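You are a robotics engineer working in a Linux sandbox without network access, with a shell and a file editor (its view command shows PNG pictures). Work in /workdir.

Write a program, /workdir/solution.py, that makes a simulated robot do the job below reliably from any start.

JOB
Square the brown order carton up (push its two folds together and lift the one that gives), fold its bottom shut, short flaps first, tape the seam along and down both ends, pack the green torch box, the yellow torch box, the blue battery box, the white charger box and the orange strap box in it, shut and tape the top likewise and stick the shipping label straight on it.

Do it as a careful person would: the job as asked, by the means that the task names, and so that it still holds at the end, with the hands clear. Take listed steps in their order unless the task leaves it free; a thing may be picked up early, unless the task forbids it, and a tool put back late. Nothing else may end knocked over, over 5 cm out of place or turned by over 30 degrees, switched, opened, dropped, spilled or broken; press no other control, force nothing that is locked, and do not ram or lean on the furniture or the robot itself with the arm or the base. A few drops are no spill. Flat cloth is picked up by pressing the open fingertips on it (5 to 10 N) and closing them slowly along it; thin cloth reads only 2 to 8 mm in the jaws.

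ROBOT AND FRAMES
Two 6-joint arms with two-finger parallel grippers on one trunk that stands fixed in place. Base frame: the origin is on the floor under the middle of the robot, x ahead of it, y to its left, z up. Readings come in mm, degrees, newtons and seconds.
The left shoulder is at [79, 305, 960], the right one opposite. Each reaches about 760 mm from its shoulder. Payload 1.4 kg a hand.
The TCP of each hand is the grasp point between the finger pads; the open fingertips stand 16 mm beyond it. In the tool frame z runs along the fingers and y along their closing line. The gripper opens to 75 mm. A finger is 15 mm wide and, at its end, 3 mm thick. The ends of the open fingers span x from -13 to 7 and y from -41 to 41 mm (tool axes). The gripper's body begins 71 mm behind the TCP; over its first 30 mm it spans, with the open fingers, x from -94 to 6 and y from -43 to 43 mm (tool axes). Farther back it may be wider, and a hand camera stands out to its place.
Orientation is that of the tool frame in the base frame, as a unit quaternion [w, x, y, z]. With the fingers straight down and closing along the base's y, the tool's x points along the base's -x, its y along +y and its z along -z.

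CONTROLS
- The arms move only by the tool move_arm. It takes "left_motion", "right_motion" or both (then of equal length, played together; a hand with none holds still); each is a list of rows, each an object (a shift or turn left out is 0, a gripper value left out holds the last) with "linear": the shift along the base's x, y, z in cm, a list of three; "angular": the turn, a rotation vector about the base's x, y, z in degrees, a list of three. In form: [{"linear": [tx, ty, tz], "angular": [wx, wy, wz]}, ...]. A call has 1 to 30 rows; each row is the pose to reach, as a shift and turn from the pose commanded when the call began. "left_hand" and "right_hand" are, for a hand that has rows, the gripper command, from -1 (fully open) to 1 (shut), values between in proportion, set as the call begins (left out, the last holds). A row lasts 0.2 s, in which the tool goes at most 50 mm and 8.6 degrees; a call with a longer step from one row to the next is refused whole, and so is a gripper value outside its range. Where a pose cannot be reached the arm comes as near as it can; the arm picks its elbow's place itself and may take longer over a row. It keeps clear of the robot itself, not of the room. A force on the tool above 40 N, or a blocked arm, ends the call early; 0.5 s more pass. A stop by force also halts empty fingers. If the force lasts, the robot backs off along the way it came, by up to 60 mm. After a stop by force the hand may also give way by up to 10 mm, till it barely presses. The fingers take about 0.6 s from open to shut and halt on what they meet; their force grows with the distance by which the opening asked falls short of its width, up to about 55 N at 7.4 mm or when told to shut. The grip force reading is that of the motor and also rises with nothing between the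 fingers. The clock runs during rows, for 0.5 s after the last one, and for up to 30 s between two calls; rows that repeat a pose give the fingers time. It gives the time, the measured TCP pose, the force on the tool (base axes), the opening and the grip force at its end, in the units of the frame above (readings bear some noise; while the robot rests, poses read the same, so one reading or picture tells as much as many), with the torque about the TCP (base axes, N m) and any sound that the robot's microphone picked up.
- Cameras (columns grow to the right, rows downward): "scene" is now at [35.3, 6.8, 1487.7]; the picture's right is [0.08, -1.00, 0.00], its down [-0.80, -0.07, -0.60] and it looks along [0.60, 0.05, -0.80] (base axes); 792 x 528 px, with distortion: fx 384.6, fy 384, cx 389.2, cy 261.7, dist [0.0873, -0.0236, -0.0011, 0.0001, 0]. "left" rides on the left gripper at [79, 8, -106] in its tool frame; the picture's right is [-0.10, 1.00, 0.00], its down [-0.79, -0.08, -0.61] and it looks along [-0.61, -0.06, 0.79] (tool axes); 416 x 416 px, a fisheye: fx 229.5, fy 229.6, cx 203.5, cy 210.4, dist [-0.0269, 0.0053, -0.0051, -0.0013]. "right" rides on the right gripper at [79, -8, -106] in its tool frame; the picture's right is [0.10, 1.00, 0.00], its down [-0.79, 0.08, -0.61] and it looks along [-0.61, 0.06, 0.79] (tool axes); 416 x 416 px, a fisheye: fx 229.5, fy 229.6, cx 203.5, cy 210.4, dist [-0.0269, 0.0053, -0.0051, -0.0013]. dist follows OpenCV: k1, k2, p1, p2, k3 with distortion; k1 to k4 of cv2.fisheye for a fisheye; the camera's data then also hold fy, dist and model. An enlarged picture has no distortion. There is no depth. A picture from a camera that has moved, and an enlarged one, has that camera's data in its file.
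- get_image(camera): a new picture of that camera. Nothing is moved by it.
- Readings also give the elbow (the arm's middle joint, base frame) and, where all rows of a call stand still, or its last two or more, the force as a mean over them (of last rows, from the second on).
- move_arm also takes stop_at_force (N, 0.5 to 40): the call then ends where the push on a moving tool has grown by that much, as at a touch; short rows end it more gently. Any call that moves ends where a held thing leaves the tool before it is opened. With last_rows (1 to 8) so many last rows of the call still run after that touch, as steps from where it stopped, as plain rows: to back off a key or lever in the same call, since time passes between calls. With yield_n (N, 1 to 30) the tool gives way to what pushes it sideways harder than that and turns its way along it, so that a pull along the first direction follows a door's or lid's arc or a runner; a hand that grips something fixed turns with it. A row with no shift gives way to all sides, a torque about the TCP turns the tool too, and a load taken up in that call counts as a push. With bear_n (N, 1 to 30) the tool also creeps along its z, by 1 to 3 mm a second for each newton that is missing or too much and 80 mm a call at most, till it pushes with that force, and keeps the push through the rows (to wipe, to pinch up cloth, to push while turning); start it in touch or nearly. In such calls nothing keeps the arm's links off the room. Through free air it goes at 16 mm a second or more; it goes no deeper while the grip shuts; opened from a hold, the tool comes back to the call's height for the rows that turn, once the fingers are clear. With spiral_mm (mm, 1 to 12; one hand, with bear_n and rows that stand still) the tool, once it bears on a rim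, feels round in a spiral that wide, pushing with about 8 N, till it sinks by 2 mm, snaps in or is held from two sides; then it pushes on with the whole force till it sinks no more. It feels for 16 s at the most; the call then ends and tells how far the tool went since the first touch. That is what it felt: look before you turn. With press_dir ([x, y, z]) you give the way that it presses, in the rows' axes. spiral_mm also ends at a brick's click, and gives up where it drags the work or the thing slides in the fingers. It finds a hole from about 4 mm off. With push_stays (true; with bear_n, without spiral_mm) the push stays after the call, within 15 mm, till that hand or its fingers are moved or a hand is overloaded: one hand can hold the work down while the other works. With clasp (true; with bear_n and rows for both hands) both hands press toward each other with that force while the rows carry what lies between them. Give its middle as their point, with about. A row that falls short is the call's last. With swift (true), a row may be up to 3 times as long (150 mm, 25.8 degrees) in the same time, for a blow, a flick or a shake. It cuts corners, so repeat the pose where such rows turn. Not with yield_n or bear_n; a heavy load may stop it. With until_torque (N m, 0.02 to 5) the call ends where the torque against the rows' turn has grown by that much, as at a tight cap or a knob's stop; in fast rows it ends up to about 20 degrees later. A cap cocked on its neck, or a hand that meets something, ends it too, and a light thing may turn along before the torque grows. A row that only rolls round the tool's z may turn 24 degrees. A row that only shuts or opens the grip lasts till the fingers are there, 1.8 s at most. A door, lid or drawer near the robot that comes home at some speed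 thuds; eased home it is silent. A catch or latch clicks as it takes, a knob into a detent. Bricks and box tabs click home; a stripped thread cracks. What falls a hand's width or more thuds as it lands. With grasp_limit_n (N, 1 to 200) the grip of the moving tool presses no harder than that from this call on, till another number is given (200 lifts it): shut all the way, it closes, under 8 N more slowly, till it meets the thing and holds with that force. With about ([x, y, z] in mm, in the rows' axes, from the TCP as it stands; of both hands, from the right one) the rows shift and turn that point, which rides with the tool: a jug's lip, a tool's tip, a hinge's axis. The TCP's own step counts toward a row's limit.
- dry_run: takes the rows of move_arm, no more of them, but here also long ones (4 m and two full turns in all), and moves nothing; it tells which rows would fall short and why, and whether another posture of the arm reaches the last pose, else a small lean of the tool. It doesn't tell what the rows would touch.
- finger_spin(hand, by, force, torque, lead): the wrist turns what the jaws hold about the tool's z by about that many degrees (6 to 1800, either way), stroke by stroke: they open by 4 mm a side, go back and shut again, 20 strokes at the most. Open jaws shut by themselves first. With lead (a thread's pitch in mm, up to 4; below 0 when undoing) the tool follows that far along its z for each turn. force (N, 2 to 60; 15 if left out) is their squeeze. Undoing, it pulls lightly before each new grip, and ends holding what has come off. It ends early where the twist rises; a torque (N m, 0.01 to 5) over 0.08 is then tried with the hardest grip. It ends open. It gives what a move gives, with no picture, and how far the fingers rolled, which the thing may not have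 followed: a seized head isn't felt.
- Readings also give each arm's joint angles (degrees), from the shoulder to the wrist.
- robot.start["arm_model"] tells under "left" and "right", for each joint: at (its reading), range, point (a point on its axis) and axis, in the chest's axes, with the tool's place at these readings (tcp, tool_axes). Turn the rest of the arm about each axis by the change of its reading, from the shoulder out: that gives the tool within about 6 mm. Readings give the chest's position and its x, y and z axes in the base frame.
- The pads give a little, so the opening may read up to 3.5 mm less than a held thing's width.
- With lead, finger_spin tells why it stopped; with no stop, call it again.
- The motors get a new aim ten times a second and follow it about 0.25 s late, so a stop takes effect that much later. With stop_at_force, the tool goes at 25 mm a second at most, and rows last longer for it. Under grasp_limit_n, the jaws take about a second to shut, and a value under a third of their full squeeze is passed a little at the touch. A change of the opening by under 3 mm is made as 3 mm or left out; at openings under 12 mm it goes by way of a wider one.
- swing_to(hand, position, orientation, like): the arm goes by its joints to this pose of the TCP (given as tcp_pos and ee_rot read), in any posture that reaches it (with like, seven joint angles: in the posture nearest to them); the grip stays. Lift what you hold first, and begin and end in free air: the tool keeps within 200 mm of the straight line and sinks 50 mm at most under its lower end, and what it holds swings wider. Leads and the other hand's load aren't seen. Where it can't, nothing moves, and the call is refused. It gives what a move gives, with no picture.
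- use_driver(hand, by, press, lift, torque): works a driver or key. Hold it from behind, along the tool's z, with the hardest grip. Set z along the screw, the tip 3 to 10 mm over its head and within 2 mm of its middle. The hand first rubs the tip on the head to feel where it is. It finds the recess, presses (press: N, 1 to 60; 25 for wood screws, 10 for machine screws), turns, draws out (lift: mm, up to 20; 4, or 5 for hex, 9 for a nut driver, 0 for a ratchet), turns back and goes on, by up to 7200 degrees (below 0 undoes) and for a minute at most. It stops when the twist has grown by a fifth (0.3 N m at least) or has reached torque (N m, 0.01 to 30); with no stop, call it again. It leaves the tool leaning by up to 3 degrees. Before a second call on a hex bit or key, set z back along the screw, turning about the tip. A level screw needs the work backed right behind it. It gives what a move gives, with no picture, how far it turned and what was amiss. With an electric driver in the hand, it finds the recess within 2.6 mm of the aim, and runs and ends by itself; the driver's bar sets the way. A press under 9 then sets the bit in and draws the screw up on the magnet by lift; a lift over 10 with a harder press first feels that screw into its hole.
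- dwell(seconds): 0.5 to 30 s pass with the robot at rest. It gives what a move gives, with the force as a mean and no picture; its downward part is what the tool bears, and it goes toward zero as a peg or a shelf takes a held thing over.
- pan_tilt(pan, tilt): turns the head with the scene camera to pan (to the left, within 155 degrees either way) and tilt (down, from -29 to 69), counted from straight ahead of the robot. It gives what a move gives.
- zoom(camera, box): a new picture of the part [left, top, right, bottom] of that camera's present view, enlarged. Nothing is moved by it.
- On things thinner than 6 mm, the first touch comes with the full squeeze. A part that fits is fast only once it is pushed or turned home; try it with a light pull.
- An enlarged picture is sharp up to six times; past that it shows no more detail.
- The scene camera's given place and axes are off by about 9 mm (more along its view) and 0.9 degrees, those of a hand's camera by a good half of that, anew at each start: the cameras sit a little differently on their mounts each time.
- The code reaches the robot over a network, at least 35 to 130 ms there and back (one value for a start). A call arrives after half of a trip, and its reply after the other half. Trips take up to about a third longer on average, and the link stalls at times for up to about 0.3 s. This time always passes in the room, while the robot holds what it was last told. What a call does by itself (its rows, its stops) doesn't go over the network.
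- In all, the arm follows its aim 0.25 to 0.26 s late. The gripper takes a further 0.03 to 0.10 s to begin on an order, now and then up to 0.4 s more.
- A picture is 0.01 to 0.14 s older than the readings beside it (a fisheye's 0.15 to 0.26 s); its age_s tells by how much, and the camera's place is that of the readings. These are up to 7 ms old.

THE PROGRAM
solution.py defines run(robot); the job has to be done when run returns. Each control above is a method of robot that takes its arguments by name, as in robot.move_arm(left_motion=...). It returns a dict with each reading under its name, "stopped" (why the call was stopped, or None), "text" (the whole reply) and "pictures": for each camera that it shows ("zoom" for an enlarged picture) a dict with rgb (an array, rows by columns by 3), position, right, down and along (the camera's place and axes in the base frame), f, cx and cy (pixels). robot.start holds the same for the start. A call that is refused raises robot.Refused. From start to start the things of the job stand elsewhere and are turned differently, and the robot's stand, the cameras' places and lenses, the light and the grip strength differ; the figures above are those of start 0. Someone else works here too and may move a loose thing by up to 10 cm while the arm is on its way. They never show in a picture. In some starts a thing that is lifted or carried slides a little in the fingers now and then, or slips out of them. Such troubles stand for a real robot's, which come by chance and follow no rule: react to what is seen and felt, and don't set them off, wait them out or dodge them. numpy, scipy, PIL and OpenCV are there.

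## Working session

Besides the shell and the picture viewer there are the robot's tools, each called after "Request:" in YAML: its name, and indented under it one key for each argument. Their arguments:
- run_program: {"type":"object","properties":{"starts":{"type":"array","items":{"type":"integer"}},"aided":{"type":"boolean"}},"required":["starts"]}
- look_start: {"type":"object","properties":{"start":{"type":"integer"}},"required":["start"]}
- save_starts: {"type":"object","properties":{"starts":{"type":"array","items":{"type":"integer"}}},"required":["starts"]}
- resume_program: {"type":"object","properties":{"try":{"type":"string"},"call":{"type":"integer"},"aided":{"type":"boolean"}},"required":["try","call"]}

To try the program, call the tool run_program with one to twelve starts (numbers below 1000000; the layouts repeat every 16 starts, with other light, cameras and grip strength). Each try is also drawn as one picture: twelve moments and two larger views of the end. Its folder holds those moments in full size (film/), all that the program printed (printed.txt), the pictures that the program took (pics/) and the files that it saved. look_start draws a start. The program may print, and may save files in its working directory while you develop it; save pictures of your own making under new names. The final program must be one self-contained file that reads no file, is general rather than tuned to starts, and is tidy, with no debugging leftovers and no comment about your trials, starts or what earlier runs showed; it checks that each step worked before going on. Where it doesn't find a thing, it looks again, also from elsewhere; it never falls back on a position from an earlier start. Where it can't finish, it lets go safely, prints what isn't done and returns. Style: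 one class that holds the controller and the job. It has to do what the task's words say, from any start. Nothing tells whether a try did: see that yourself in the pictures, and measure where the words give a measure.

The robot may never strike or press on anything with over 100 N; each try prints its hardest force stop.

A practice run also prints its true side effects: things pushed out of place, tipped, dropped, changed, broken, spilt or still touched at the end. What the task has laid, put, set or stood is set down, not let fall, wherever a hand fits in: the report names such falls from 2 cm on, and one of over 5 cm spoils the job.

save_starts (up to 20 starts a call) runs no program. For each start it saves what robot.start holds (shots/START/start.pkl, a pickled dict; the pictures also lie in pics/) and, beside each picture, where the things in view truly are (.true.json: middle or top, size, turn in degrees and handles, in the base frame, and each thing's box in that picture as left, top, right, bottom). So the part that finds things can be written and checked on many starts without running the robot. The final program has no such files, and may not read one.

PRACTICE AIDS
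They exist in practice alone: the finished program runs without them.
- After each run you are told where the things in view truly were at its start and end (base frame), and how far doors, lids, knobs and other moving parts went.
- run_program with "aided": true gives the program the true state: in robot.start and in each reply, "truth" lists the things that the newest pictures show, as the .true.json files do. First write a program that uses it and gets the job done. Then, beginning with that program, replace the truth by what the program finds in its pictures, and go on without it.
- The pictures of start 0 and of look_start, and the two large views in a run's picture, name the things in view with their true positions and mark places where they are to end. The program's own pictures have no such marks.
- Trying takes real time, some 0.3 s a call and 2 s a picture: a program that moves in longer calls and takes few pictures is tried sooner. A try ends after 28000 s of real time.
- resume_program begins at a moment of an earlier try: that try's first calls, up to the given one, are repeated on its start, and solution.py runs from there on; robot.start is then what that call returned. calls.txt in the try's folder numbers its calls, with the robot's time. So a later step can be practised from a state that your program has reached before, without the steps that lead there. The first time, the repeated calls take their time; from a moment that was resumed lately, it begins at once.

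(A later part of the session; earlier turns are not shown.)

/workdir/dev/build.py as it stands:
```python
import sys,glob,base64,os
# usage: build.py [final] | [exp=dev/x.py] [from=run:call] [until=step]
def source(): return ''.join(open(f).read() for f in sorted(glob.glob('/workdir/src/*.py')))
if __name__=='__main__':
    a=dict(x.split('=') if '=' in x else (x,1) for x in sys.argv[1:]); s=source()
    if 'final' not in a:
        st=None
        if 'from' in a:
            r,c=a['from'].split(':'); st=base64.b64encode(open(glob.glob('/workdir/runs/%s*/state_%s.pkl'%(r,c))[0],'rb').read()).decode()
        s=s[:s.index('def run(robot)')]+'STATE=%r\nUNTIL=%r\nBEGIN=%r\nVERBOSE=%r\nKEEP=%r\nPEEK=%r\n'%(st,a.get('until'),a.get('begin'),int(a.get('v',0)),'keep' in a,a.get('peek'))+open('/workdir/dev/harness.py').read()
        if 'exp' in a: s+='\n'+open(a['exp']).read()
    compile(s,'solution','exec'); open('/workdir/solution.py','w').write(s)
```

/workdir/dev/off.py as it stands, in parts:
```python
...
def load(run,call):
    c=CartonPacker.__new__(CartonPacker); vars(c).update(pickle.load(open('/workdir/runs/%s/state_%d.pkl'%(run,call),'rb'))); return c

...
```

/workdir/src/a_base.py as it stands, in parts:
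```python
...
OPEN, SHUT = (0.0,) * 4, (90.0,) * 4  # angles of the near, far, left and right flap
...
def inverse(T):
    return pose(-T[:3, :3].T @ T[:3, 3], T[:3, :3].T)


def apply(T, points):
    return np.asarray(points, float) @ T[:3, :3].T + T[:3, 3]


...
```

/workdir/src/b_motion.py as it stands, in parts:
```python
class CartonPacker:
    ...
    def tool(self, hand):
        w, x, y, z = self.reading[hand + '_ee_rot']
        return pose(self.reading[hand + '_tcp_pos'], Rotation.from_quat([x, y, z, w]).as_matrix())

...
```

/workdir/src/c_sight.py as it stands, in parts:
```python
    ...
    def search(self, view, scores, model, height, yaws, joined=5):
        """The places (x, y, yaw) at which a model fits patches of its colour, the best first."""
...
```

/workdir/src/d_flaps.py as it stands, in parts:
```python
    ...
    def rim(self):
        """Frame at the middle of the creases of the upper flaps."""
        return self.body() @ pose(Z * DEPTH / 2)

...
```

View /workdir/tmp/s.png

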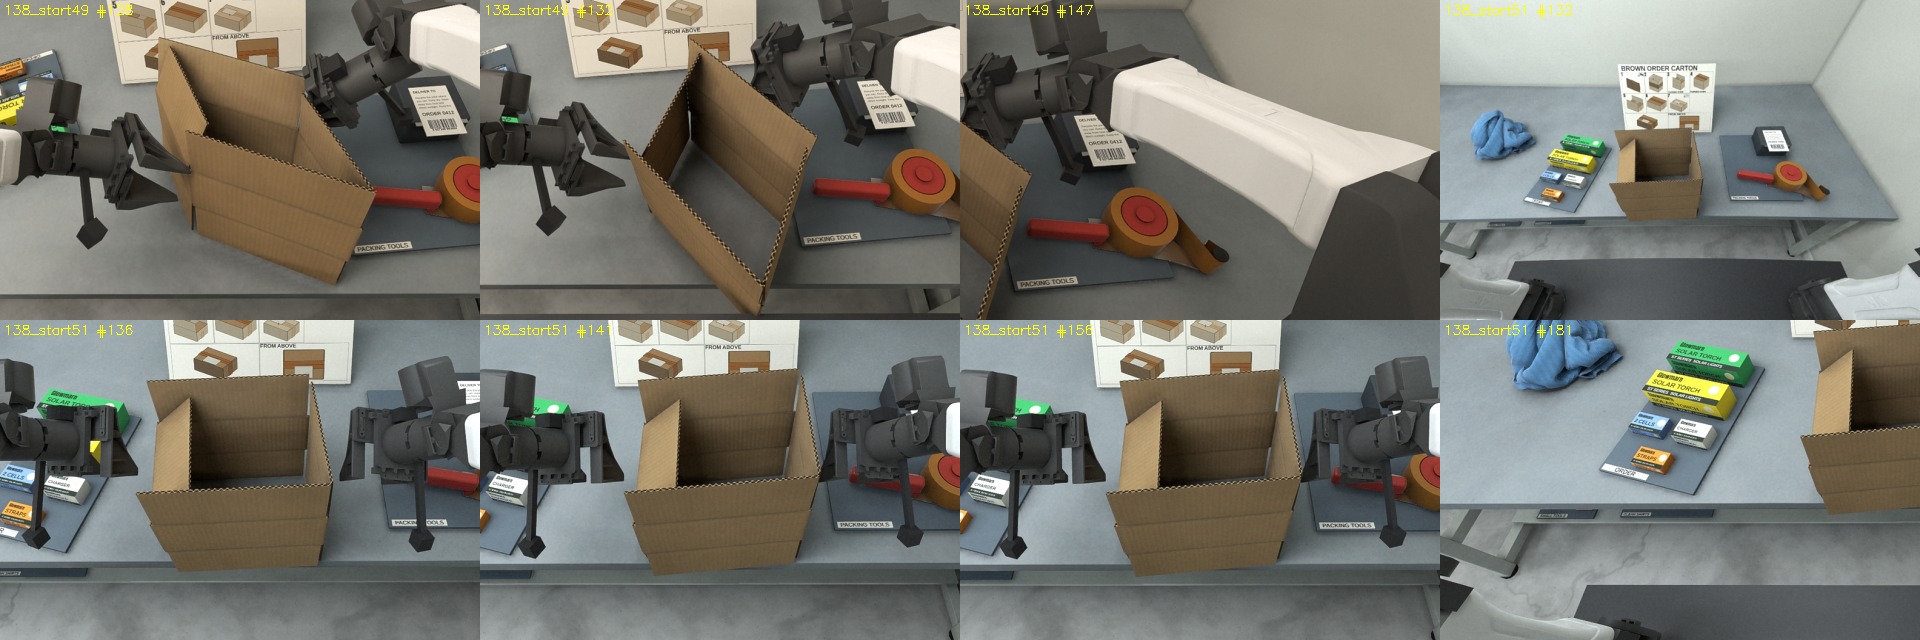

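```bash
cd /workdir; cat > dev/rg.sh <<'E'
#!/bin/bash
# rg.sh run a b [width] : log of calls a..b
awk -F'[# ]' -v a=$2 -v b=$3 '$2>=a && $2<=b' /workdir/runs/$1*/log.txt | grep -v "get_image" | sed -E 's/<(fold_from|fold_fl|succ|see|locate|main|fold_long)[a-z_]*:[0-9]+//g; s/close_up:[0-9]+//; s/ F \[.*//; s/\.0\b//g; s/(kw|rw) [-0-9.]+ ?//g; s/array//; s/[][(),'"'"']//g; s/  +/ /g' | cut -c1-${4:-140}
E
bash dev/rg.sh 138_start53 110 166 | grep -v see_carton | head -64
```

```text
#110 fold_short_flaps:1403 l p 322.8 98.1 976.8 lag 1. 1.9 -7.6
#110 fold_short_flaps:1403 r p 363.8 -98.4 982.7 lag -14.7 2.8 -7.5
#111 zoom 312 -1 879 -88 90 kbf -2.9 fbf -1.2 lbf 36.8 lw 90.6 rbf 38.7 rtf -0 
#112 fold_short_flaps:1405 l p 319.4 97.6 932. lag -18.8 5.7 -27.4
#112 fold_short_flaps:1405 r p 364.8 -87.8 932. lag -6. -10.1 -20.5
#113 fold_short_flaps:1407 l p 299.4 93.8 925.4 lag -18.6 6.9 -25.2
#113 fold_short_flaps:1407 r p 385.6 -89.2 932.2 lag -4.1 -8.2 -15.5
#114 fold_short_flaps:1407 l p 329.4 102.2 930. lag -8.7 4.2 -18.9
#114 fold_short_flaps:1407 r p 343.2 -89.3 925.1 lag -6.9 -9.3 -16.6
#115 fold_short_flaps:1407 l p 316.4 97.3 927.8 lag -15.8 5.9 -23. 
#115 fold_short_flaps:1407 r p 361.2 -88.8 925. lag -2.2 -8.9 -13.3
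#116 fold_from_open:1417 r p 434.1 -89.3 930.4 lag -5.5 -6.9 -21.6
#117 fold_from_open:1420 l p 365.8 87.7 941.2 lag -9.2 18.5 -38.6
#118 grip:736 l p 367.7 87.5 942.8 lag -11.2 18.6 -40.2
#119 zoom 340 -5 883 -85 92 kbf -2.8 fbf 49.7 lbf 102.9 lw 89.6 rbf 98 rtf -0 
#120 fold_from_open:1424 r p 440. -85.6 947.2 lag -5.6 3. 6.4
#121 fold_far_flap:1354 r p 553.5 -13.7 1014.5 lag -3.2 2. -9.8
#122 push:1323 r p 497.6 -21.1 1003.5 lag -31.6 8.8 -13.2
#123 zoom 338 -3 884 -86 92 kbf 26.2 fbf 49.8 lbf 103.1 ltf 0 lw 89.9 rbf 87.4 
#124 push:1323 r p 487.9 -22.2 996.6 lag -36.7 -6.9 -32. 
#125 zoom 337 -4 883 -86 92 kbf 32 fbf 49.8 lbf 102.9 ltf 0 lw 89.9 rbf 87.4 
#126 push:1323 r p 475.5 -23.7 984.5 lag -32.4 -15.3 -30.3
#127 zoom 337 -4 883 -86 92 kbf 47.5 fbf 49.8 lbf 102.9 ltf 0 lw 89.9 rbf 87.4 
#128 push:1323 r p 475.1 -37.2 967.4 lag -27.8 -18.4 -32.3
#129 zoom 337 -4 883 -86 92 kbf 61.4 fbf 49.8 lbf 102.8 ltf 0 lw 90 rbf 88.2 
#130 push:1323 r p 486.8 -45.2 954.5 lag -29.9 -15.3 -36.4
#131 zoom 337 -4 883 -86 92 kbf 67.4 fbf 49.8 lbf 102.8 ltf 0 lw 90 rbf 88.5 
#132 push:1323 r p 489. -46.4 948.7 lag -32.6 -21.3 -49.6
#133 zoom 337 -4 883 -86 92 kbf 73.4 fbf 49.8 lbf 102.8 ltf 0 lw 90 rbf 88.8 
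#134 zoom <fold_far_flap:1356 337 -4 883 -86 92 kbf 73.4 fbf 49.8 lbf 102.8 ltf 0 lw 90 rbf 88.8 
#135 fold_from_open:1430 l p 331. 95. 958.1 lag -0.9 -0.9 1. 
#136 fold_flaps:1454 l p 373.2 67.7 1001.5 lag 5.9 -0.5 1.1
#137 push:1323 l p 404.3 71.9 985.1 lag 28.5 8.9 -2.5
#138 zoom 316 -1 879 -87 90 kbf 38.8 ktf -0.2 fbf 50.9 lbf 87.5 lw 89.9 rbf 87.5 
#139 push:1323 l p 404. 70.5 980. lag 5.9 12.9 -37.3
#140 zoom 317 -1 879 -87 90 kbf 39.8 ktf 0.7 fbf 53.4 lbf 87.7 lw 89.9 rbf 87.7 
#141 push:1323 l p 398.3 70.1 973.7 lag 8.9 15.9 -39.6
#142 zoom 319 -1 879 -87 90 kbf 46.5 ktf 1.9 fbf 53.1 lbf 87.7 lw 89.9 rbf 87.6 
#143 push:1323 l p 398.4 70.2 973.2 lag 9.6 18. -43.4
#144 zoom 320 -1 879 -87 90 kbf 46.7 ktf 2.1 fbf 53.2 lbf 87.7 lw 89.9 rbf 87.6 
#145 push:1323 l p 398.3 70.5 972.2 lag 9.4 20. -46.6
#146 zoom 321 -1 879 -87 90 kbf 47.6 ktf 2.7 fbf 53.2 lbf 87.7 lw 89.9 rbf 87.7 
#147 push:1323 l p 396.3 70.6 968.7 lag 11.3 22.4 -47.3
#148 zoom 322 0 879 -88 90 kbf 50.9 ktf 3.6 fbf 53.3 lbf 87.7 lw 89.9 rbf 87.7 
#149 push:1323 l p 393.7 70.7 964.8 lag 12.2 24.6 -48.8
#150 zoom 323 0 879 -88 90 kbf 54.1 ktf 4.1 fbf 54 lbf 87.7 lw 89.9 rbf 87.7 
#151 push:1323 l p 388.9 70.5 957.1 lag 14.5 26.8 -47. 
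#152 zoom 324 0 879 -88 90 kbf 60.9 ktf 4.7 fbf 56.9 lbf 88.2 lw 89.9 rbf 88.1 
#153 push:1323 l p 386. 70.1 953.3 lag 7.5 25. -49.8
#154 zoom 324 0 879 -88 90 kbf 64.1 ktf 4.7 fbf 58.8 lbf 88.3 lw 89.9 rbf 88.3 
#155 push:1323 l p 386.2 70.2 953. lag 9.4 29.5 -52.3
#156 zoom 324 0 879 -88 90 kbf 64.3 ktf 4.7 fbf 59 lbf 88.4 lw 89.9 rbf 88.3 
#157 push:1323 l p 385.5 70. 952.7 lag 8.1 25.7 -49.1
#158 zoom 324 0 879 -88 90 kbf 64.9 ktf 4.7 fbf 58.9 lbf 88.4 lw 89.9 rbf 88.4 
#159 push:1323 l p 385.1 70.1 952.2 lag 4.8 32.3 -58.6
#160 zoom 324 0 879 -88 90 kbf 65 ktf 4.7 fbf 59 lbf 88.4 lw 89.9 rbf 88.4 
#161 push:1323 l p 385.1 70. 952.5 lag 8.8 25.7 -48.9
#162 zoom 324 0 879 -88 90 kbf 65 ktf 4.7 fbf 59 lbf 88.4 lw 90 rbf 88.4 
#163 push:1323 l p 384.6 70.4 950.4 lag 4.1 34.5 -60.2
#164 zoom 324 0 879 -88 90 kbf 66.4 ktf 4.8 fbf 60.6 lbf 88.5 lw 90 rbf 88.5 
#165 push:1323 l p 384.3 69.7 950.8 lag 9.5 25.3 -47.3
#166 zoom 324 0 879 -88 90 kbf 66.4 ktf 4.8 fbf 60.6 lbf 88.5 lw 90 rbf 88.5 
#166 Trouble a long flap does not go down fold_long_flap:1341
```

```bash
cd /workdir; cat > tmp/fr.py <<'E'
exec(open('/workdir/dev/off.py').read())
for d in sys.argv[1:]:
  for run in sorted(glob.glob('/workdir/runs/%s*'%d)):
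    L=open(run+'/log.txt').read().split('\n'); name=os.path.basename(run); line=''; st={}
    for i,l in enumerate(L):
        if ' zoom ' in l:
            for k in 'kbf fbf ktf ftf'.split():
                m=re.search(r'\b'+k+r' (-?[\d.]+)',l)
                if m: st[k]=float(m.group(1))
        m=re.match(r'#(\d+) push:\d+<fold_long_flap:\d+ r ',l)
        if m:
            n=int(m.group(1))+1
            try: c=load(name,n)
            except Exception: continue
            x,_,z=apply(inverse(c.rim())@c.tool('right'),(5,0,16)); k='kbf' if c.lower==OPEN else 'ktf'
            nx=L[i+1]; mm=re.search(r'\b[kf]%sf (-?[\d.]+)'%k[1],nx)
            a=re.findall(r'\b([kf])%sf (-?[\d.]+)'%k[1],nx)
            line+=' %d/%d(%s)'%(np.degrees(np.arctan2(90-x,z))+4,np.hypot(90-x,z),dict(a).get('k','?').split('.')[0]); last=c
        if re.match(r'#\d+ fold_from_open:\d+\S* l ',l) and line:
            c0=last; n=int(l[1:].split()[0])
            try: c=load(name,n+3); sh=(c.place-c0.place)[0]
            except Exception: sh=99
            a=re.findall(r'\bk[bt]f (-?[\d.]+)',' '.join(L[i:i+5]))
            print(name[-2:],'B' if c0.lower==OPEN else 'T',line,'| dx %.0f'%sh,max(map(float,a)) if a else ''); line=''
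E
python3 tmp/fr.py 138 137
```

```text
48 B  29/64(29) 32/63(31) 39/62(37) 53/60(51) 77/54(77) 92/51(90) | dx 6 90.0
48 T  31/66(53) 33/60(53) 38/60(53) 45/59(53) 63/57(53) 87/48(53) 91/47(53) | dx -1 49.1
49 B  39/71(-7) | dx 0 
50 B  27/56(36) 13/60(30) 57/53(26) 34/37(32) -8/66(16) 31/59(30) 38/57(38) 44/56(44) 49/47(51) 71/55(75) 88/53(90) | dx 5 90.3
50 T  15/84(54) 27/79(54) 43/70(54) 69/63(54) 88/60(55) | dx -2 90.0
52 B  22/68(28) 38/66(43) 61/60(63) 77/47(78) 93/47(90) | dx 10 90.0
52 T  27/64(54) 31/64(54) 40/62(54) 70/69(54) 92/67(54) | dx -1 52.6
53 B  23/68(26) 32/64(32) 49/61(47) 63/52(61) 72/35(67) 80/31(73) | dx -14 38.8
55 B  27/66(31) 34/63(37) 46/59(49) 67/57(69) 92/54(90) | dx 6 90.3
55 T  30/63(52) 32/59(52) 37/59(52) 46/58(52) 74/63(52) 91/59(52) | dx -1 89.9
56 B  21/69(26) 40/66(43) 58/58(60) 75/49(76) 93/50(90) | dx 4 90.0
56 T  27/63(54) 30/62(54) 38/62(54) 58/62(54) 83/56(54) 93/54(54) | dx -1 90.0
58 B  27/66(28) 33/60(30) 38/54(35) 44/54(41) 57/52(54) 82/45(79) 94/43(90) | dx 1 90.0
58 T  31/65(55) 37/58(55) 39/53(55) 41/52(55) 45/51(55) 52/50(55) 81/56(55) 93/53(55) | dx -1 50.9
59 B  23/67(27) 38/65(39) 51/59(51) 70/50(69) 96/49(90) | dx 1 90.3
59 T  29/64(56) 34/60(56) 41/58(56) 50/56(56) 77/58(56) 94/55(56) | dx -0 52.4
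62 B  22/64(28) 37/62(40) 54/60(55) 74/47(72) 97/45(90) | dx 3 90.0
62 T  31/63(52) 35/60(52) 43/58(52) 57/56(52) 70/44(52) 79/29(52) 78/30(52) 79/29(52) 79/25(52) 79/26(52) 79/21(52) 75/21(52) 75/15(52) 70/15(52) 71/14(52) 69/15(52) 73/14(52) 68/14(52) | dx 0 
```

```bash
cd /workdir; sed -e "s/ r ',l)/ l ',l)/; s/c.tool('right'),(5,0,16)/c.tool('left'),(5,-c.width('left')\/2,16)/; s/90-x/90+x/g; s/get('k','?')/get('f' if c.lower==OPEN else 'k','?')/; s/fold_from_open:\\\\d+\\\\S\* l /fold_flaps:\\\\d+\\\\S* r /" tmp/fr.py > tmp/fn.py; python3 tmp/fn.py 138 | cut -c1-170; bash dev/rg.sh 138_start53 167 255 | grep -v "see_carton\|travel\|ROLL" | tail -42
```

```text
48 B  50/64(45) 67/63(63) 94/54(90) | dx -2 90.3
48 T  51/65(49) 68/64(65) 94/53(90) | dx -1 90.3
50 B  49/63(47) 68/61(66) 92/58(90) | dx -1 90.3
50 T  50/65(50) 67/63(66) 91/54(89) | dx -0 90.0
52 B  43/60(46) 60/57(64) 79/54(83) 88/58(90) | dx -2 90.3
52 T  47/62(52) 63/59(68) 81/54(86) 87/55(90) | dx -1 90.3
53 B  54/69(50) 58/66(53) 59/58(53) 59/57(53) 60/57(53) 61/53(53) 63/49(54) 67/41(56) 70/37(58) 70/37(59) 70/36(58) 70/35(59) 70/35(59) 72/34(60) 72/34(60) 48/69(44) 68/5
55 B  48/64(42) 65/63(59) 78/50(72) 95/52(90) | dx -2 89.8
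55 T  51/65(48) 69/61(66) 94/51(90) | dx -1 90.3
56 B  48/63(45) 66/61(63) 94/54(90) | dx -2 90.3
56 T  50/64(48) 71/63(68) 95/54(90) | dx -0 90.3
58 B  49/66(46) 63/62(62) 73/51(74) 89/57(90) | dx -4 90.3
58 T  50/65(50) 67/59(67) 91/55(90) | dx -1 90.3
59 B  49/64(47) 65/60(63) 79/50(78) 92/52(90) | dx -1 90.3
59 T  50/63(52) 68/59(69) 92/54(90) | dx -1 90.3
62 B  51/65(44) 69/63(63) 94/51(90) | dx -1 90.3
62 T  48/67(45) 65/62(61) 75/47(72) 94/45(90) 60/80(57) 84/57(81) 94/57(90) | dx -1 90.3
#218 zoom 330 14 879 -95 90 kbf 75.2 ktf 4.4 fbf 72.6 lbf 89 lw 90 rbf 88.9 
#219 push:1323 l p 395.8 81.6 944.1 lag 5.8 20.4 -53.3
#220 zoom 330 14 879 -95 90 kbf 75.3 ktf 4.4 fbf 72.6 lbf 89 lw 90 rbf 88.9 
#221 push:1323 l p 396.8 81.6 944.5 lag 18.8 16. -38.8
#222 zoom 330 14 879 -95 90 kbf 75.2 ktf 4.6 fbf 72.5 lbf 89 lw 90 rbf 88.9 
#223 push:1323 l p 395.6 81.3 943.8 lag 2.2 22.7 -57.5
#224 zoom 330 14 879 -95 90 kbf 75.3 ktf 4.5 fbf 72.6 lbf 89 lw 90 rbf 88.9 
#225 push:1323 l p 398.2 81. 944.6 lag 17.6 16.3 -38.9
#226 zoom 332 14 879 -95 90 kbf 75.3 ktf 5.8 fbf 72.6 lbf 89 lw 90 rbf 88.9 
#227 fold_flaps:1456 l p 397. 80.7 943.6 lag -1.8 20. -55. 
#228 fold_flaps:1458 r p 453.9 -106.6 1015.8 lag -0.5 1.9 3.6
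#229 zoom 332 14 879 -95 90 kbf 75.6 fbf 72.8 lbf 89 ltf 0 lw 90 rbf 88.9 
#229 STEP 5 tape the bottom t=334
#230 zoom 332 14 879 -95 90 kbf 75.6 fbf 72.8 lbf 89 ltf 0 lw 90 rbf 88.9 
#230 see_gun gun 425.7 -400.4 777. err 0.7 -0.4 0. -0.1
#232 zoom 332 14 879 -95 90 kbf 75.5 fbf 72.8 lbf 89 lw 90.1 rbf 88.9
#232 see_gun gun 425.6 -401. 777. err 0.6 -1. 0. -0
#233 descend:740<take_gun:1481 r p 417.7 -347. 811.8 lag -1.5 0.5 -0.8
#234 descend:743<take_gun:1481 r p 416.5 -346.3 792.1 lag -1.9 0.2 -1.9
#235 descend:743<take_gun:1481 r p 415.7 -346.8 770.9 lag -1.1 0.8 -0.7
#236 grip:736<take_gun:1482 r p 413.6 -346.2 770. lag 1.1 0.1 0.2
#237 take_gun:1487<tape_seam:1691 r p 412.1 -345.8 838.7 lag 10.5 -7.1 11.3
#239 zoom 332 14 879 -95 90 kbf 75.6 fbf 72.8 lbf 89 ltf 0 lw 90.1 rbf 88.9
#240 zoom <sight_gun:1567 332 14 879 -95 90 kbf 75.6 fbf 72.8 lbf 89 ltf 0 lw 90.1 rbf 88.9
#241 roll:1550<_roll:2170 r p 429. -191.7 1056.1 lag -4.8 31.3 63.8
#242 ! roll:1550<_roll:2170 heard: rip
#242 roll:1550<_roll:2170 r p 412. -185.3 1116.9 lag -7. 10. 49.3
#243 roll:1550<_roll:2170 r p 413.9 -182.6 1126.1 lag -4.7 5. 42.6
#244 roll:1550<_roll:2170 r p 412.2 -186.2 1134.6 lag -4.7 8.1 43.2
#245 roll:1550<_roll:2170 r p 411.5 -179.1 1151.3 lag -5.9 -0.2 35.4
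#246 roll:1550<_roll:2170 r p 418.4 -125.6 1148. lag 1.2 5.9 -24.5
#247 zoom <sight_gun:1567 332 14 879 -95 90 kbf 75.8 fbf 73 lbf 89 ltf 0 lw 90.1 rbf 88.9
#248 ! roll:1550<_roll:2170 heard: snap
#248 roll:1550<_roll:2170 r p 395.5 11.4 1153.5 lag -0.4 0.4 -12.5
#249 roll:1550<_roll:2170 r p 384.2 -129.9 1148.8 lag 1.3 0.8 -13.2
#250 zoom <sight_gun:1567 332 13 879 -95 90 kbf 75.8 fbf 73 lbf 89 ltf 0 lw 90.1 rbf 88.9
#251 roll:1550<_roll:2170 r p 387.7 15.6 1152.1 lag 1.7 -3.5 -14.4
#252 roll:1550<_roll:2170 r p 377.8 -129.9 1147.6 lag 2. 1.7 -15.3
#253 zoom <sight_gun:1567 333 13 879 -95 90 kbf 75.9 fbf 73.1 lbf 89 ltf 0 lw 90.2 rbf 88.9
#254 roll:1550<_roll:2170 r p 393.9 12.9 1152.5 lag -1.1 -2.5 -16.1
#255 roll:1550<_roll:2170 r p 380.8 -130.3 1147.9 lag 2.4 0.3 -16.9
#255 Trouble the tape does not stick tape_along:1654<tape_seam:1693
```

```bash
cd /workdir; cat src/e_tape.py
```

```text
    # ------------------------------------------------------------ the tape gun

    def holding(self, G, *pushes):
        """The right hand's command that has the gun at G, bearing its weight and pushing as given."""
        return loaded('right', G @ self.gun_grip, (GUN_WEIGHT * Z, apply(G, GUN_CENTROID)), *pushes)

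    def held_gun(self):
        return self.tool('right') @ inverse(self.gun_grip)

    def take_gun(self, slant=None):
        grip = handle_grip(slant)
        for _ in range(4):
            self.see_gun()
            G = self.poses['gun']
            self.travel(right=shifted(G @ grip, 85 * Z), grip={'right': 60})
            self.see_gun()
            if rows_between(G, self.poses['gun'], 9, 5) > 1:
                continue
            if self.descend('right', G @ grip, 40 * Z) < 9:
                self.grip('right', 0, rest=5)
                if 17 < self.width('right') < 29:
                    self.gun_grip, self.roller_error = inverse(G) @ self.tool('right'), np.zeros(3)
                    self.load['right'] = placed(inverse(self.gun_grip), GUN_BEADS)
                    del self.solids['gun']
                    self.go(right=self.holding(shifted(G, 70 * Z)), step=15)
                    return
            self.grip('right', 60)
            self.go(right=shifted(G @ grip, 85 * Z))
            self.park('right')
        raise RuntimeError('the tape gun could not be taken')

    def lay_gun(self, G):
        self.travel(right=self.holding(shifted(G, 60 * Z)), step=28)
        self.go(right=[self.holding(shifted(G, 12 * Z)), shifted(G @ self.gun_grip, -2 * Z)], step=10, rest=3)
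        self.load['right'] = None
        self.grip('right', 60)
        self.set_gun(G)
        self.go(right=shifted(self.aim['right'], 85 * Z))

    def ready_place(self):
        """Where the gun lies crosswise on its board, so that the hand can take it either way round."""
        def merit(G):
            raised = shifted(G, 70 * Z)
            holds = [handle_grip(slant) for slant in (None, HIGH_SLANT, LOW_SLANT)]
            grips = [shifted(G @ hold, height * Z) for hold in holds for height in (0, 85)]
            grips += [loaded('right', raised @ hold, (GUN_WEIGHT * Z, raised[:3, 3])) for hold in holds]
            q, margin = solve('right', np.array(grips))
            hand, gun = self.beads('right', q, 60)[:, UPPER_BEADS:], placed(G, GUN_BEADS)
            return min(margin.min(), *(gap_to_solids(beads, self.solids['feeder'], floor=0).min() for beads in (hand, gun)))

        places = [self.poses['tools board'] @ level(x, y, yaw, GUN_HEIGHT - TABLE)
                  for y, yaw, x in itertools.product((-60, -45, -30, -75), (-90, -100, -80, -110, -70), (-85, -100, -70))]
        return max(places, key=lambda G: min(merit(G), 22))

    def lay_gun_ready(self):
        self.poses['gun ready'] = self.ready_place()
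        self.take_gun()
        self.poses.setdefault('gun home', self.poses['gun'])
        self.lay_gun(self.poses['gun ready'])
        self.park('right')
        self.see_gun()

    def put_gun_back(self):
        for _ in range(3):
            self.take_gun()
            self.lay_gun(self.poses['gun home'])
            self.park('right')
            self.see_gun()
            if rows_between(self.poses['gun'], self.poses['gun home'], 25, 12) < 1:
                return
        raise RuntimeError('the tape gun is not back in its place')

    # ------------------------------------------------------------ taping

    def seam(self):
        """Frame in the middle of the shut flaps, as the right hand's readings have it when the roller is there."""
        return shifted(self.rim(), CARD / 2 * Z - self.roller_error)

    def rolling(self, y, z, attitude, force=(0, 0)):
        """The right hand's command that has the roller at (y, z) in the seam's plane, pushing along y and z."""
        seam = self.seam()
        G = seam @ gun_on_seam(y, z, *attitude)
        return self.holding(G, (seam[:3, :3] @ vec(0, *force), apply(G, ROLLER)))

    def roll(self, *stages, step=8):
        """Take the gun through stages, each as rolling takes it. Returns where the roller got to, and whether tape came off the roll."""
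        self.sounds = []
        self.go(right=[self.rolling(*stage) for stage in stages], step=step, turn=4, rest=2)
        return apply(inverse(self.seam()) @ self.held_gun(), ROLLER), 'rip' in self.sounds

    def sight_gun(self, on_top=False):
        """Look where the roller truly is and whether the gun has turned in the jaws. On the carton, the roller's height is known."""
        def seen_at(*error):
            return pose(roller + error[:3], from_rotvec(error[3:]) @ G[:3, :3]) @ pose(-ROLLER)

        def model(*error):
            return gun_layers(seen_at(*error), from_behind=G[1, 0] < -0.6)

        def turned(angle):
            error = (tcp - roller) - rot(G[:3, 1], angle) @ (tcp - roller)
            return vec(*error[:2], self.rim()[2, 3] + CARD / 2 + 12 - roller[2] if on_top else -7, *(angle * G[:3, 1]))

        G, tcp = self.held_gun(), self.tool('right')[:3, 3]
        roller = apply(G, ROLLER)
        view = self.close_up(apply(G, (10, -15, 0)), 170, bare=True)
        tape, red, dark = (likeness(view, colour) for colour in ('tape', 'red', 'dark'))
        both = np.maximum(tape, red)
        scores = [score * (120 / view['f']) ** 2 for score in (both.clip(-1, 0), both.clip(0), (red.clip(0) - tape.clip(0)) / 2, dark)]
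        error = max((fitted(view, scores, model, turned(angle), (8, 8, 0.01 if on_top else 2, 1.5, 1.5, 1.5)) for angle in (0, -9, 9)),
                    key=lambda error: covered(view, scores, model(*error)) - 0.02 * error[3:] @ error[3:])
        if agreement(view, [both], model(*error)) < 0.3:
            raise RuntimeError('the tape gun is not where the hand should hold it')
        if abs(error[3:] @ G[:3, 1]) > 5:
            self.gun_grip[:3, :3] = rot(Y, -error[3:] @ G[:3, 1]) @ self.gun_grip[:3, :3]
        self.roller_error = roller + error[:3] - apply(self.held_gun(), ROLLER)

    def see_seam(self):
        """The shut carton's place, set right by its seam: the tape on it or, as a raised flap's edge only seems farther, a near dark line."""
        def merit(change):
            shift, turn = change
            columns = np.round(shift - xs[0] - ys * np.radians(turn)).astype(int)
            return score[np.arange(len(ys)), columns].sum() - 0.002 * shift ** 2 - 0.05 * turn ** 2

        view, xs, ys = self.see_carton(), np.arange(-60, 61), np.arange(-115, 116, 5)
        light, tape, seen = (self.top_values(view, image, xs, ys) for image in (view['tones'][2], likeness(view, 'tape'), view['unhidden']))
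        line = (cv2.blur(light, (11, 1)) - light).clip(0, 0.1) * seen * (tape < 0) * (xs < 6)
        score = cv2.blur(tape.clip(0), (49, 1)) + 2 * line
        shift, turn = max(itertools.product(range(-18, 19), np.arange(-5, 5.1, 0.5)), key=merit)
        self.set_carton(self.place + vec(*shift * self.rim()[:2, 0], turn))

    def pinning(self, stance, height=0.0, force=(0, 0)):
        """The left hand pinning the carton by its seam, from above the right arm."""
        y, slew, pitch, roll = stance
        rim = self.rim()
        tip = apply(rim, (-6, y, CARD / 2 + height))
        T = at_tip(tip, rot(Z, slew) @ rot(Y, -pitch) @ DOWN @ rot(Z, roll))
        return loaded('left', T, (rim[:3, :3] @ vec(0, *force), tip))

    def plan_left_end(self):
        """The gun's attitude for the left end wall and the pinning hand's stance that leave the arms the most room.

        A gun that is slewed much lays no tape. The robot keeps the commanded poses apart,
        so there has to be room between those as well as between the true ones.
        """
        seam, obstacles = self.seam(), self.obstacles('carton')
        carton = [solid(seam, (0, 0, -100), (WIDTH, LENGTH, 200))]
        stages = ((128, 12, (1, -3.5)), (147, 0, (0.5, -1.5)), (AT_WALL, -TAIL, (-7, -1.5)), (AT_WALL + 3, -TAIL + 8, (0, 0)))
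        usual, spread = vec(58, 8, -2, -14, -18, 45, -10), vec(2.5, 3.2, 2.5, 10, 10, 3, 12)

        def lacks(change):
            attitude, stance = np.split(usual + spread * change, [3])
            true = [seam @ gun_on_seam(y, z, *attitude) @ self.gun_grip for y, z, _ in stages]
            q, margins = solve('right', np.array([true, [self.rolling(y, z, attitude, force) for y, z, force in stages]]))
            right, commanded = self.beads('right', q, bare=True)
            left = self.beads('left', solve('left', np.array([self.pinning(stance), self.pinning(stance, 0, (3, -9))]))[0], 0)
            rooms = (gap_to_beads(commanded, left[1]) - 14, gap_to_beads(right, left[0]) - 8, 3 * margins.min(0),
                     2 * gap_to_solids(right[:, UPPER_BEADS:], obstacles), 2 * gap_to_solids(right[:, UPPER_BEADS:], carton))
            return np.concatenate([((28 - np.ravel(rooms)).clip(0) ** 2) / 20, 1.5 * change])

        change = least_squares(lacks, np.full(7, 0.1), bounds=(-2, 2), diff_step=0.3, max_nfev=15).x
        return np.split(usual + spread * change, [3])

    def tape_right_end(self):
        """Press the tape's end on the right wall and roll up over the edge."""
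        upright, low = ((-10, 0, tilt + (0 if self.lower == OPEN else 4)) for tilt in (0, 5))
        for aside in (0, 0, 10, -10):
            self.travel(right=self.rolling(-AT_WALL - 50, -50, low), step=28)
            self.see_seam()
            self.sight_gun()
            self.roller_error[0] += aside
            (_, y, _), _ = self.roll((-AT_WALL, -TAIL, low), (-AT_WALL, -TAIL, low, (6.5, 0)))
            self.roller_error[1] -= np.clip(y + AT_WALL - 5, -12, 15)
            if self.roll((-AT_WALL, -23, upright, (6, 0)), (-AT_WALL, -8, upright, (4.5, 0)))[1]:
                break
            self.roll((-AT_WALL, -8, upright), (-AT_WALL - 40, -8, upright), step=20)
        else:
            raise RuntimeError('the tape does not stick')
        for lift in (0, 1, 2, 3):
            (_, y, z), _ = self.roll((-AT_WALL, 2, upright, (3, lift)), (-138, 8, upright, (2.3, lift)), (-132, 12, upright, (1.8, lift - 0.7)))
            if y > -129 and z > 5:
                self.roll((-122, 12, upright, (1.5, -3)), (-108, 12, (-8, 0, 0), (1.5, -5)), (-90, 12, (-5, 0, 0), (1.5, -6)))
                return
        raise RuntimeError('the roller does not come over the edge')

    def tape_along(self, start, end):
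        """Roll from one stage on the seam to another, and once more if no tape comes off."""
        for _ in range(3):
            self.sight_gun(on_top=True)
            if self.roll((*start, (0, -6)), (*end, (1, -6.5)))[1]:
                return
            self.roll(end, (end[0], 45, end[2]), (start[0] - 15, 45, start[2]), (start[0] - 15, *start[1:]), (start[0] - 15, *start[1:], (0, -6)), step=14)
        raise RuntimeError('the tape does not stick')

    def tape_left_end(self, attitude):
        """Roll over the left edge and down the wall. Returns whether tape came off there."""
        for further in (0, 6, 12):
            (_, _, z), _ = self.roll(*((y + further, z, attitude, force) for y, z, force in (
                (128, 12, (1, -3.5)), (136, 10, (1, -2.5)), (141, 0, (0.5, -1.5)), (141, -10, (-0.5, -0.5)))))
            if z < -2:
                break
        else:
            raise RuntimeError('the roller does not come over the edge')
        for force in (7, 8.5, 10):
            self.roll((AT_WALL, -16, attitude, (-force, 0)))
            _, stuck = self.roll((AT_WALL, -TAIL, attitude, (-force, -1.5)))
            self.roll((AT_WALL + 3, -TAIL + 8, attitude))
            if stuck:
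                return True
            self.roll((AT_WALL + 3, -16, attitude))
        return False

    def hold_flaps(self):
        self.reach_for(lambda: {'left': shifted(self.on_near_flap(self.rim(), 90), 50 * Z)}, self.see_carton, grip={'left': ASTRIDE_SEAM})
        self.go(left=[self.on_near_flap(self.rim(), 90), self.on_near_flap(self.rim(), 90, 8, beyond=8)], step=12, rest=2)
        self.holding_flaps = True

    def tape_shows(self):
        """Whether tape is seen on the seam from end to end."""
        view = self.close_up(self.rim()[:3, 3], 170)
        return (self.top_values(view, likeness(view, 'tape'), np.linspace(-6, 6, 5), np.arange(-116, 117, 2)).mean(1) > 0).all()

    def tape_seam(self):
        """Up the right end, along the seam and down the left end. The left hand holds the flaps until the tape does."""
        if not self.holding_flaps:
            self.see_carton()
            self.slide_carton(vec(445, *self.work_place()[1:]), slack=25)
            self.park('right')
            self.hold_flaps()
        self.take_gun(HIGH_SLANT if self.lower == OPEN else LOW_SLANT)
        self.tape_right_end()
        self.tape_along((-85, 12, (-5, 0, 0)), (22, 12, (0, 0, 0)))

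        T = self.tool('left')
        self.holding_flaps = False
        self.go(left=[T, shifted(T, (0, 10, 25)), shifted(T, (0, 60, 55))], step=14, grip={'left': ASTRIDE_SEAM + 6})
        self.travel(left=ALOFT, grip={'left': 0})
        attitude, _ = self.plan_left_end()
        self.roll((50, 12, attitude, (0, -5.5)))
        self.see_seam()
        self.tape_along((55, 12, attitude), (110, 12, attitude))
        self.see_seam()
        attitude, stance = self.plan_left_end()
        self.roll((110, 12, attitude, (0, -6)))
        self.travel(left=self.pinning(stance, 30))
        self.go(left=[self.pinning(stance, 0, force) for force in ((0, 0), (0, -8), (3, -9))], step=8, rest=2)
        stuck = self.tape_left_end(attitude)
        self.go(left=[self.pinning(stance), self.pinning(stance, 30)], step=12, grip={'left': 6})
        self.travel(left=ALOFT)
        self.roll((AT_WALL + 12, -20, attitude), (AT_WALL + 12, 30, attitude), (100, 55, 0.6 * attitude), (0, 40, 0.1 * attitude), step=20)
        self.lay_gun(self.poses['gun ready'])
        self.park()
        self.see_seam()
        if not (stuck and self.tape_shows()):
            raise RuntimeError('the tape has a gap')
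```

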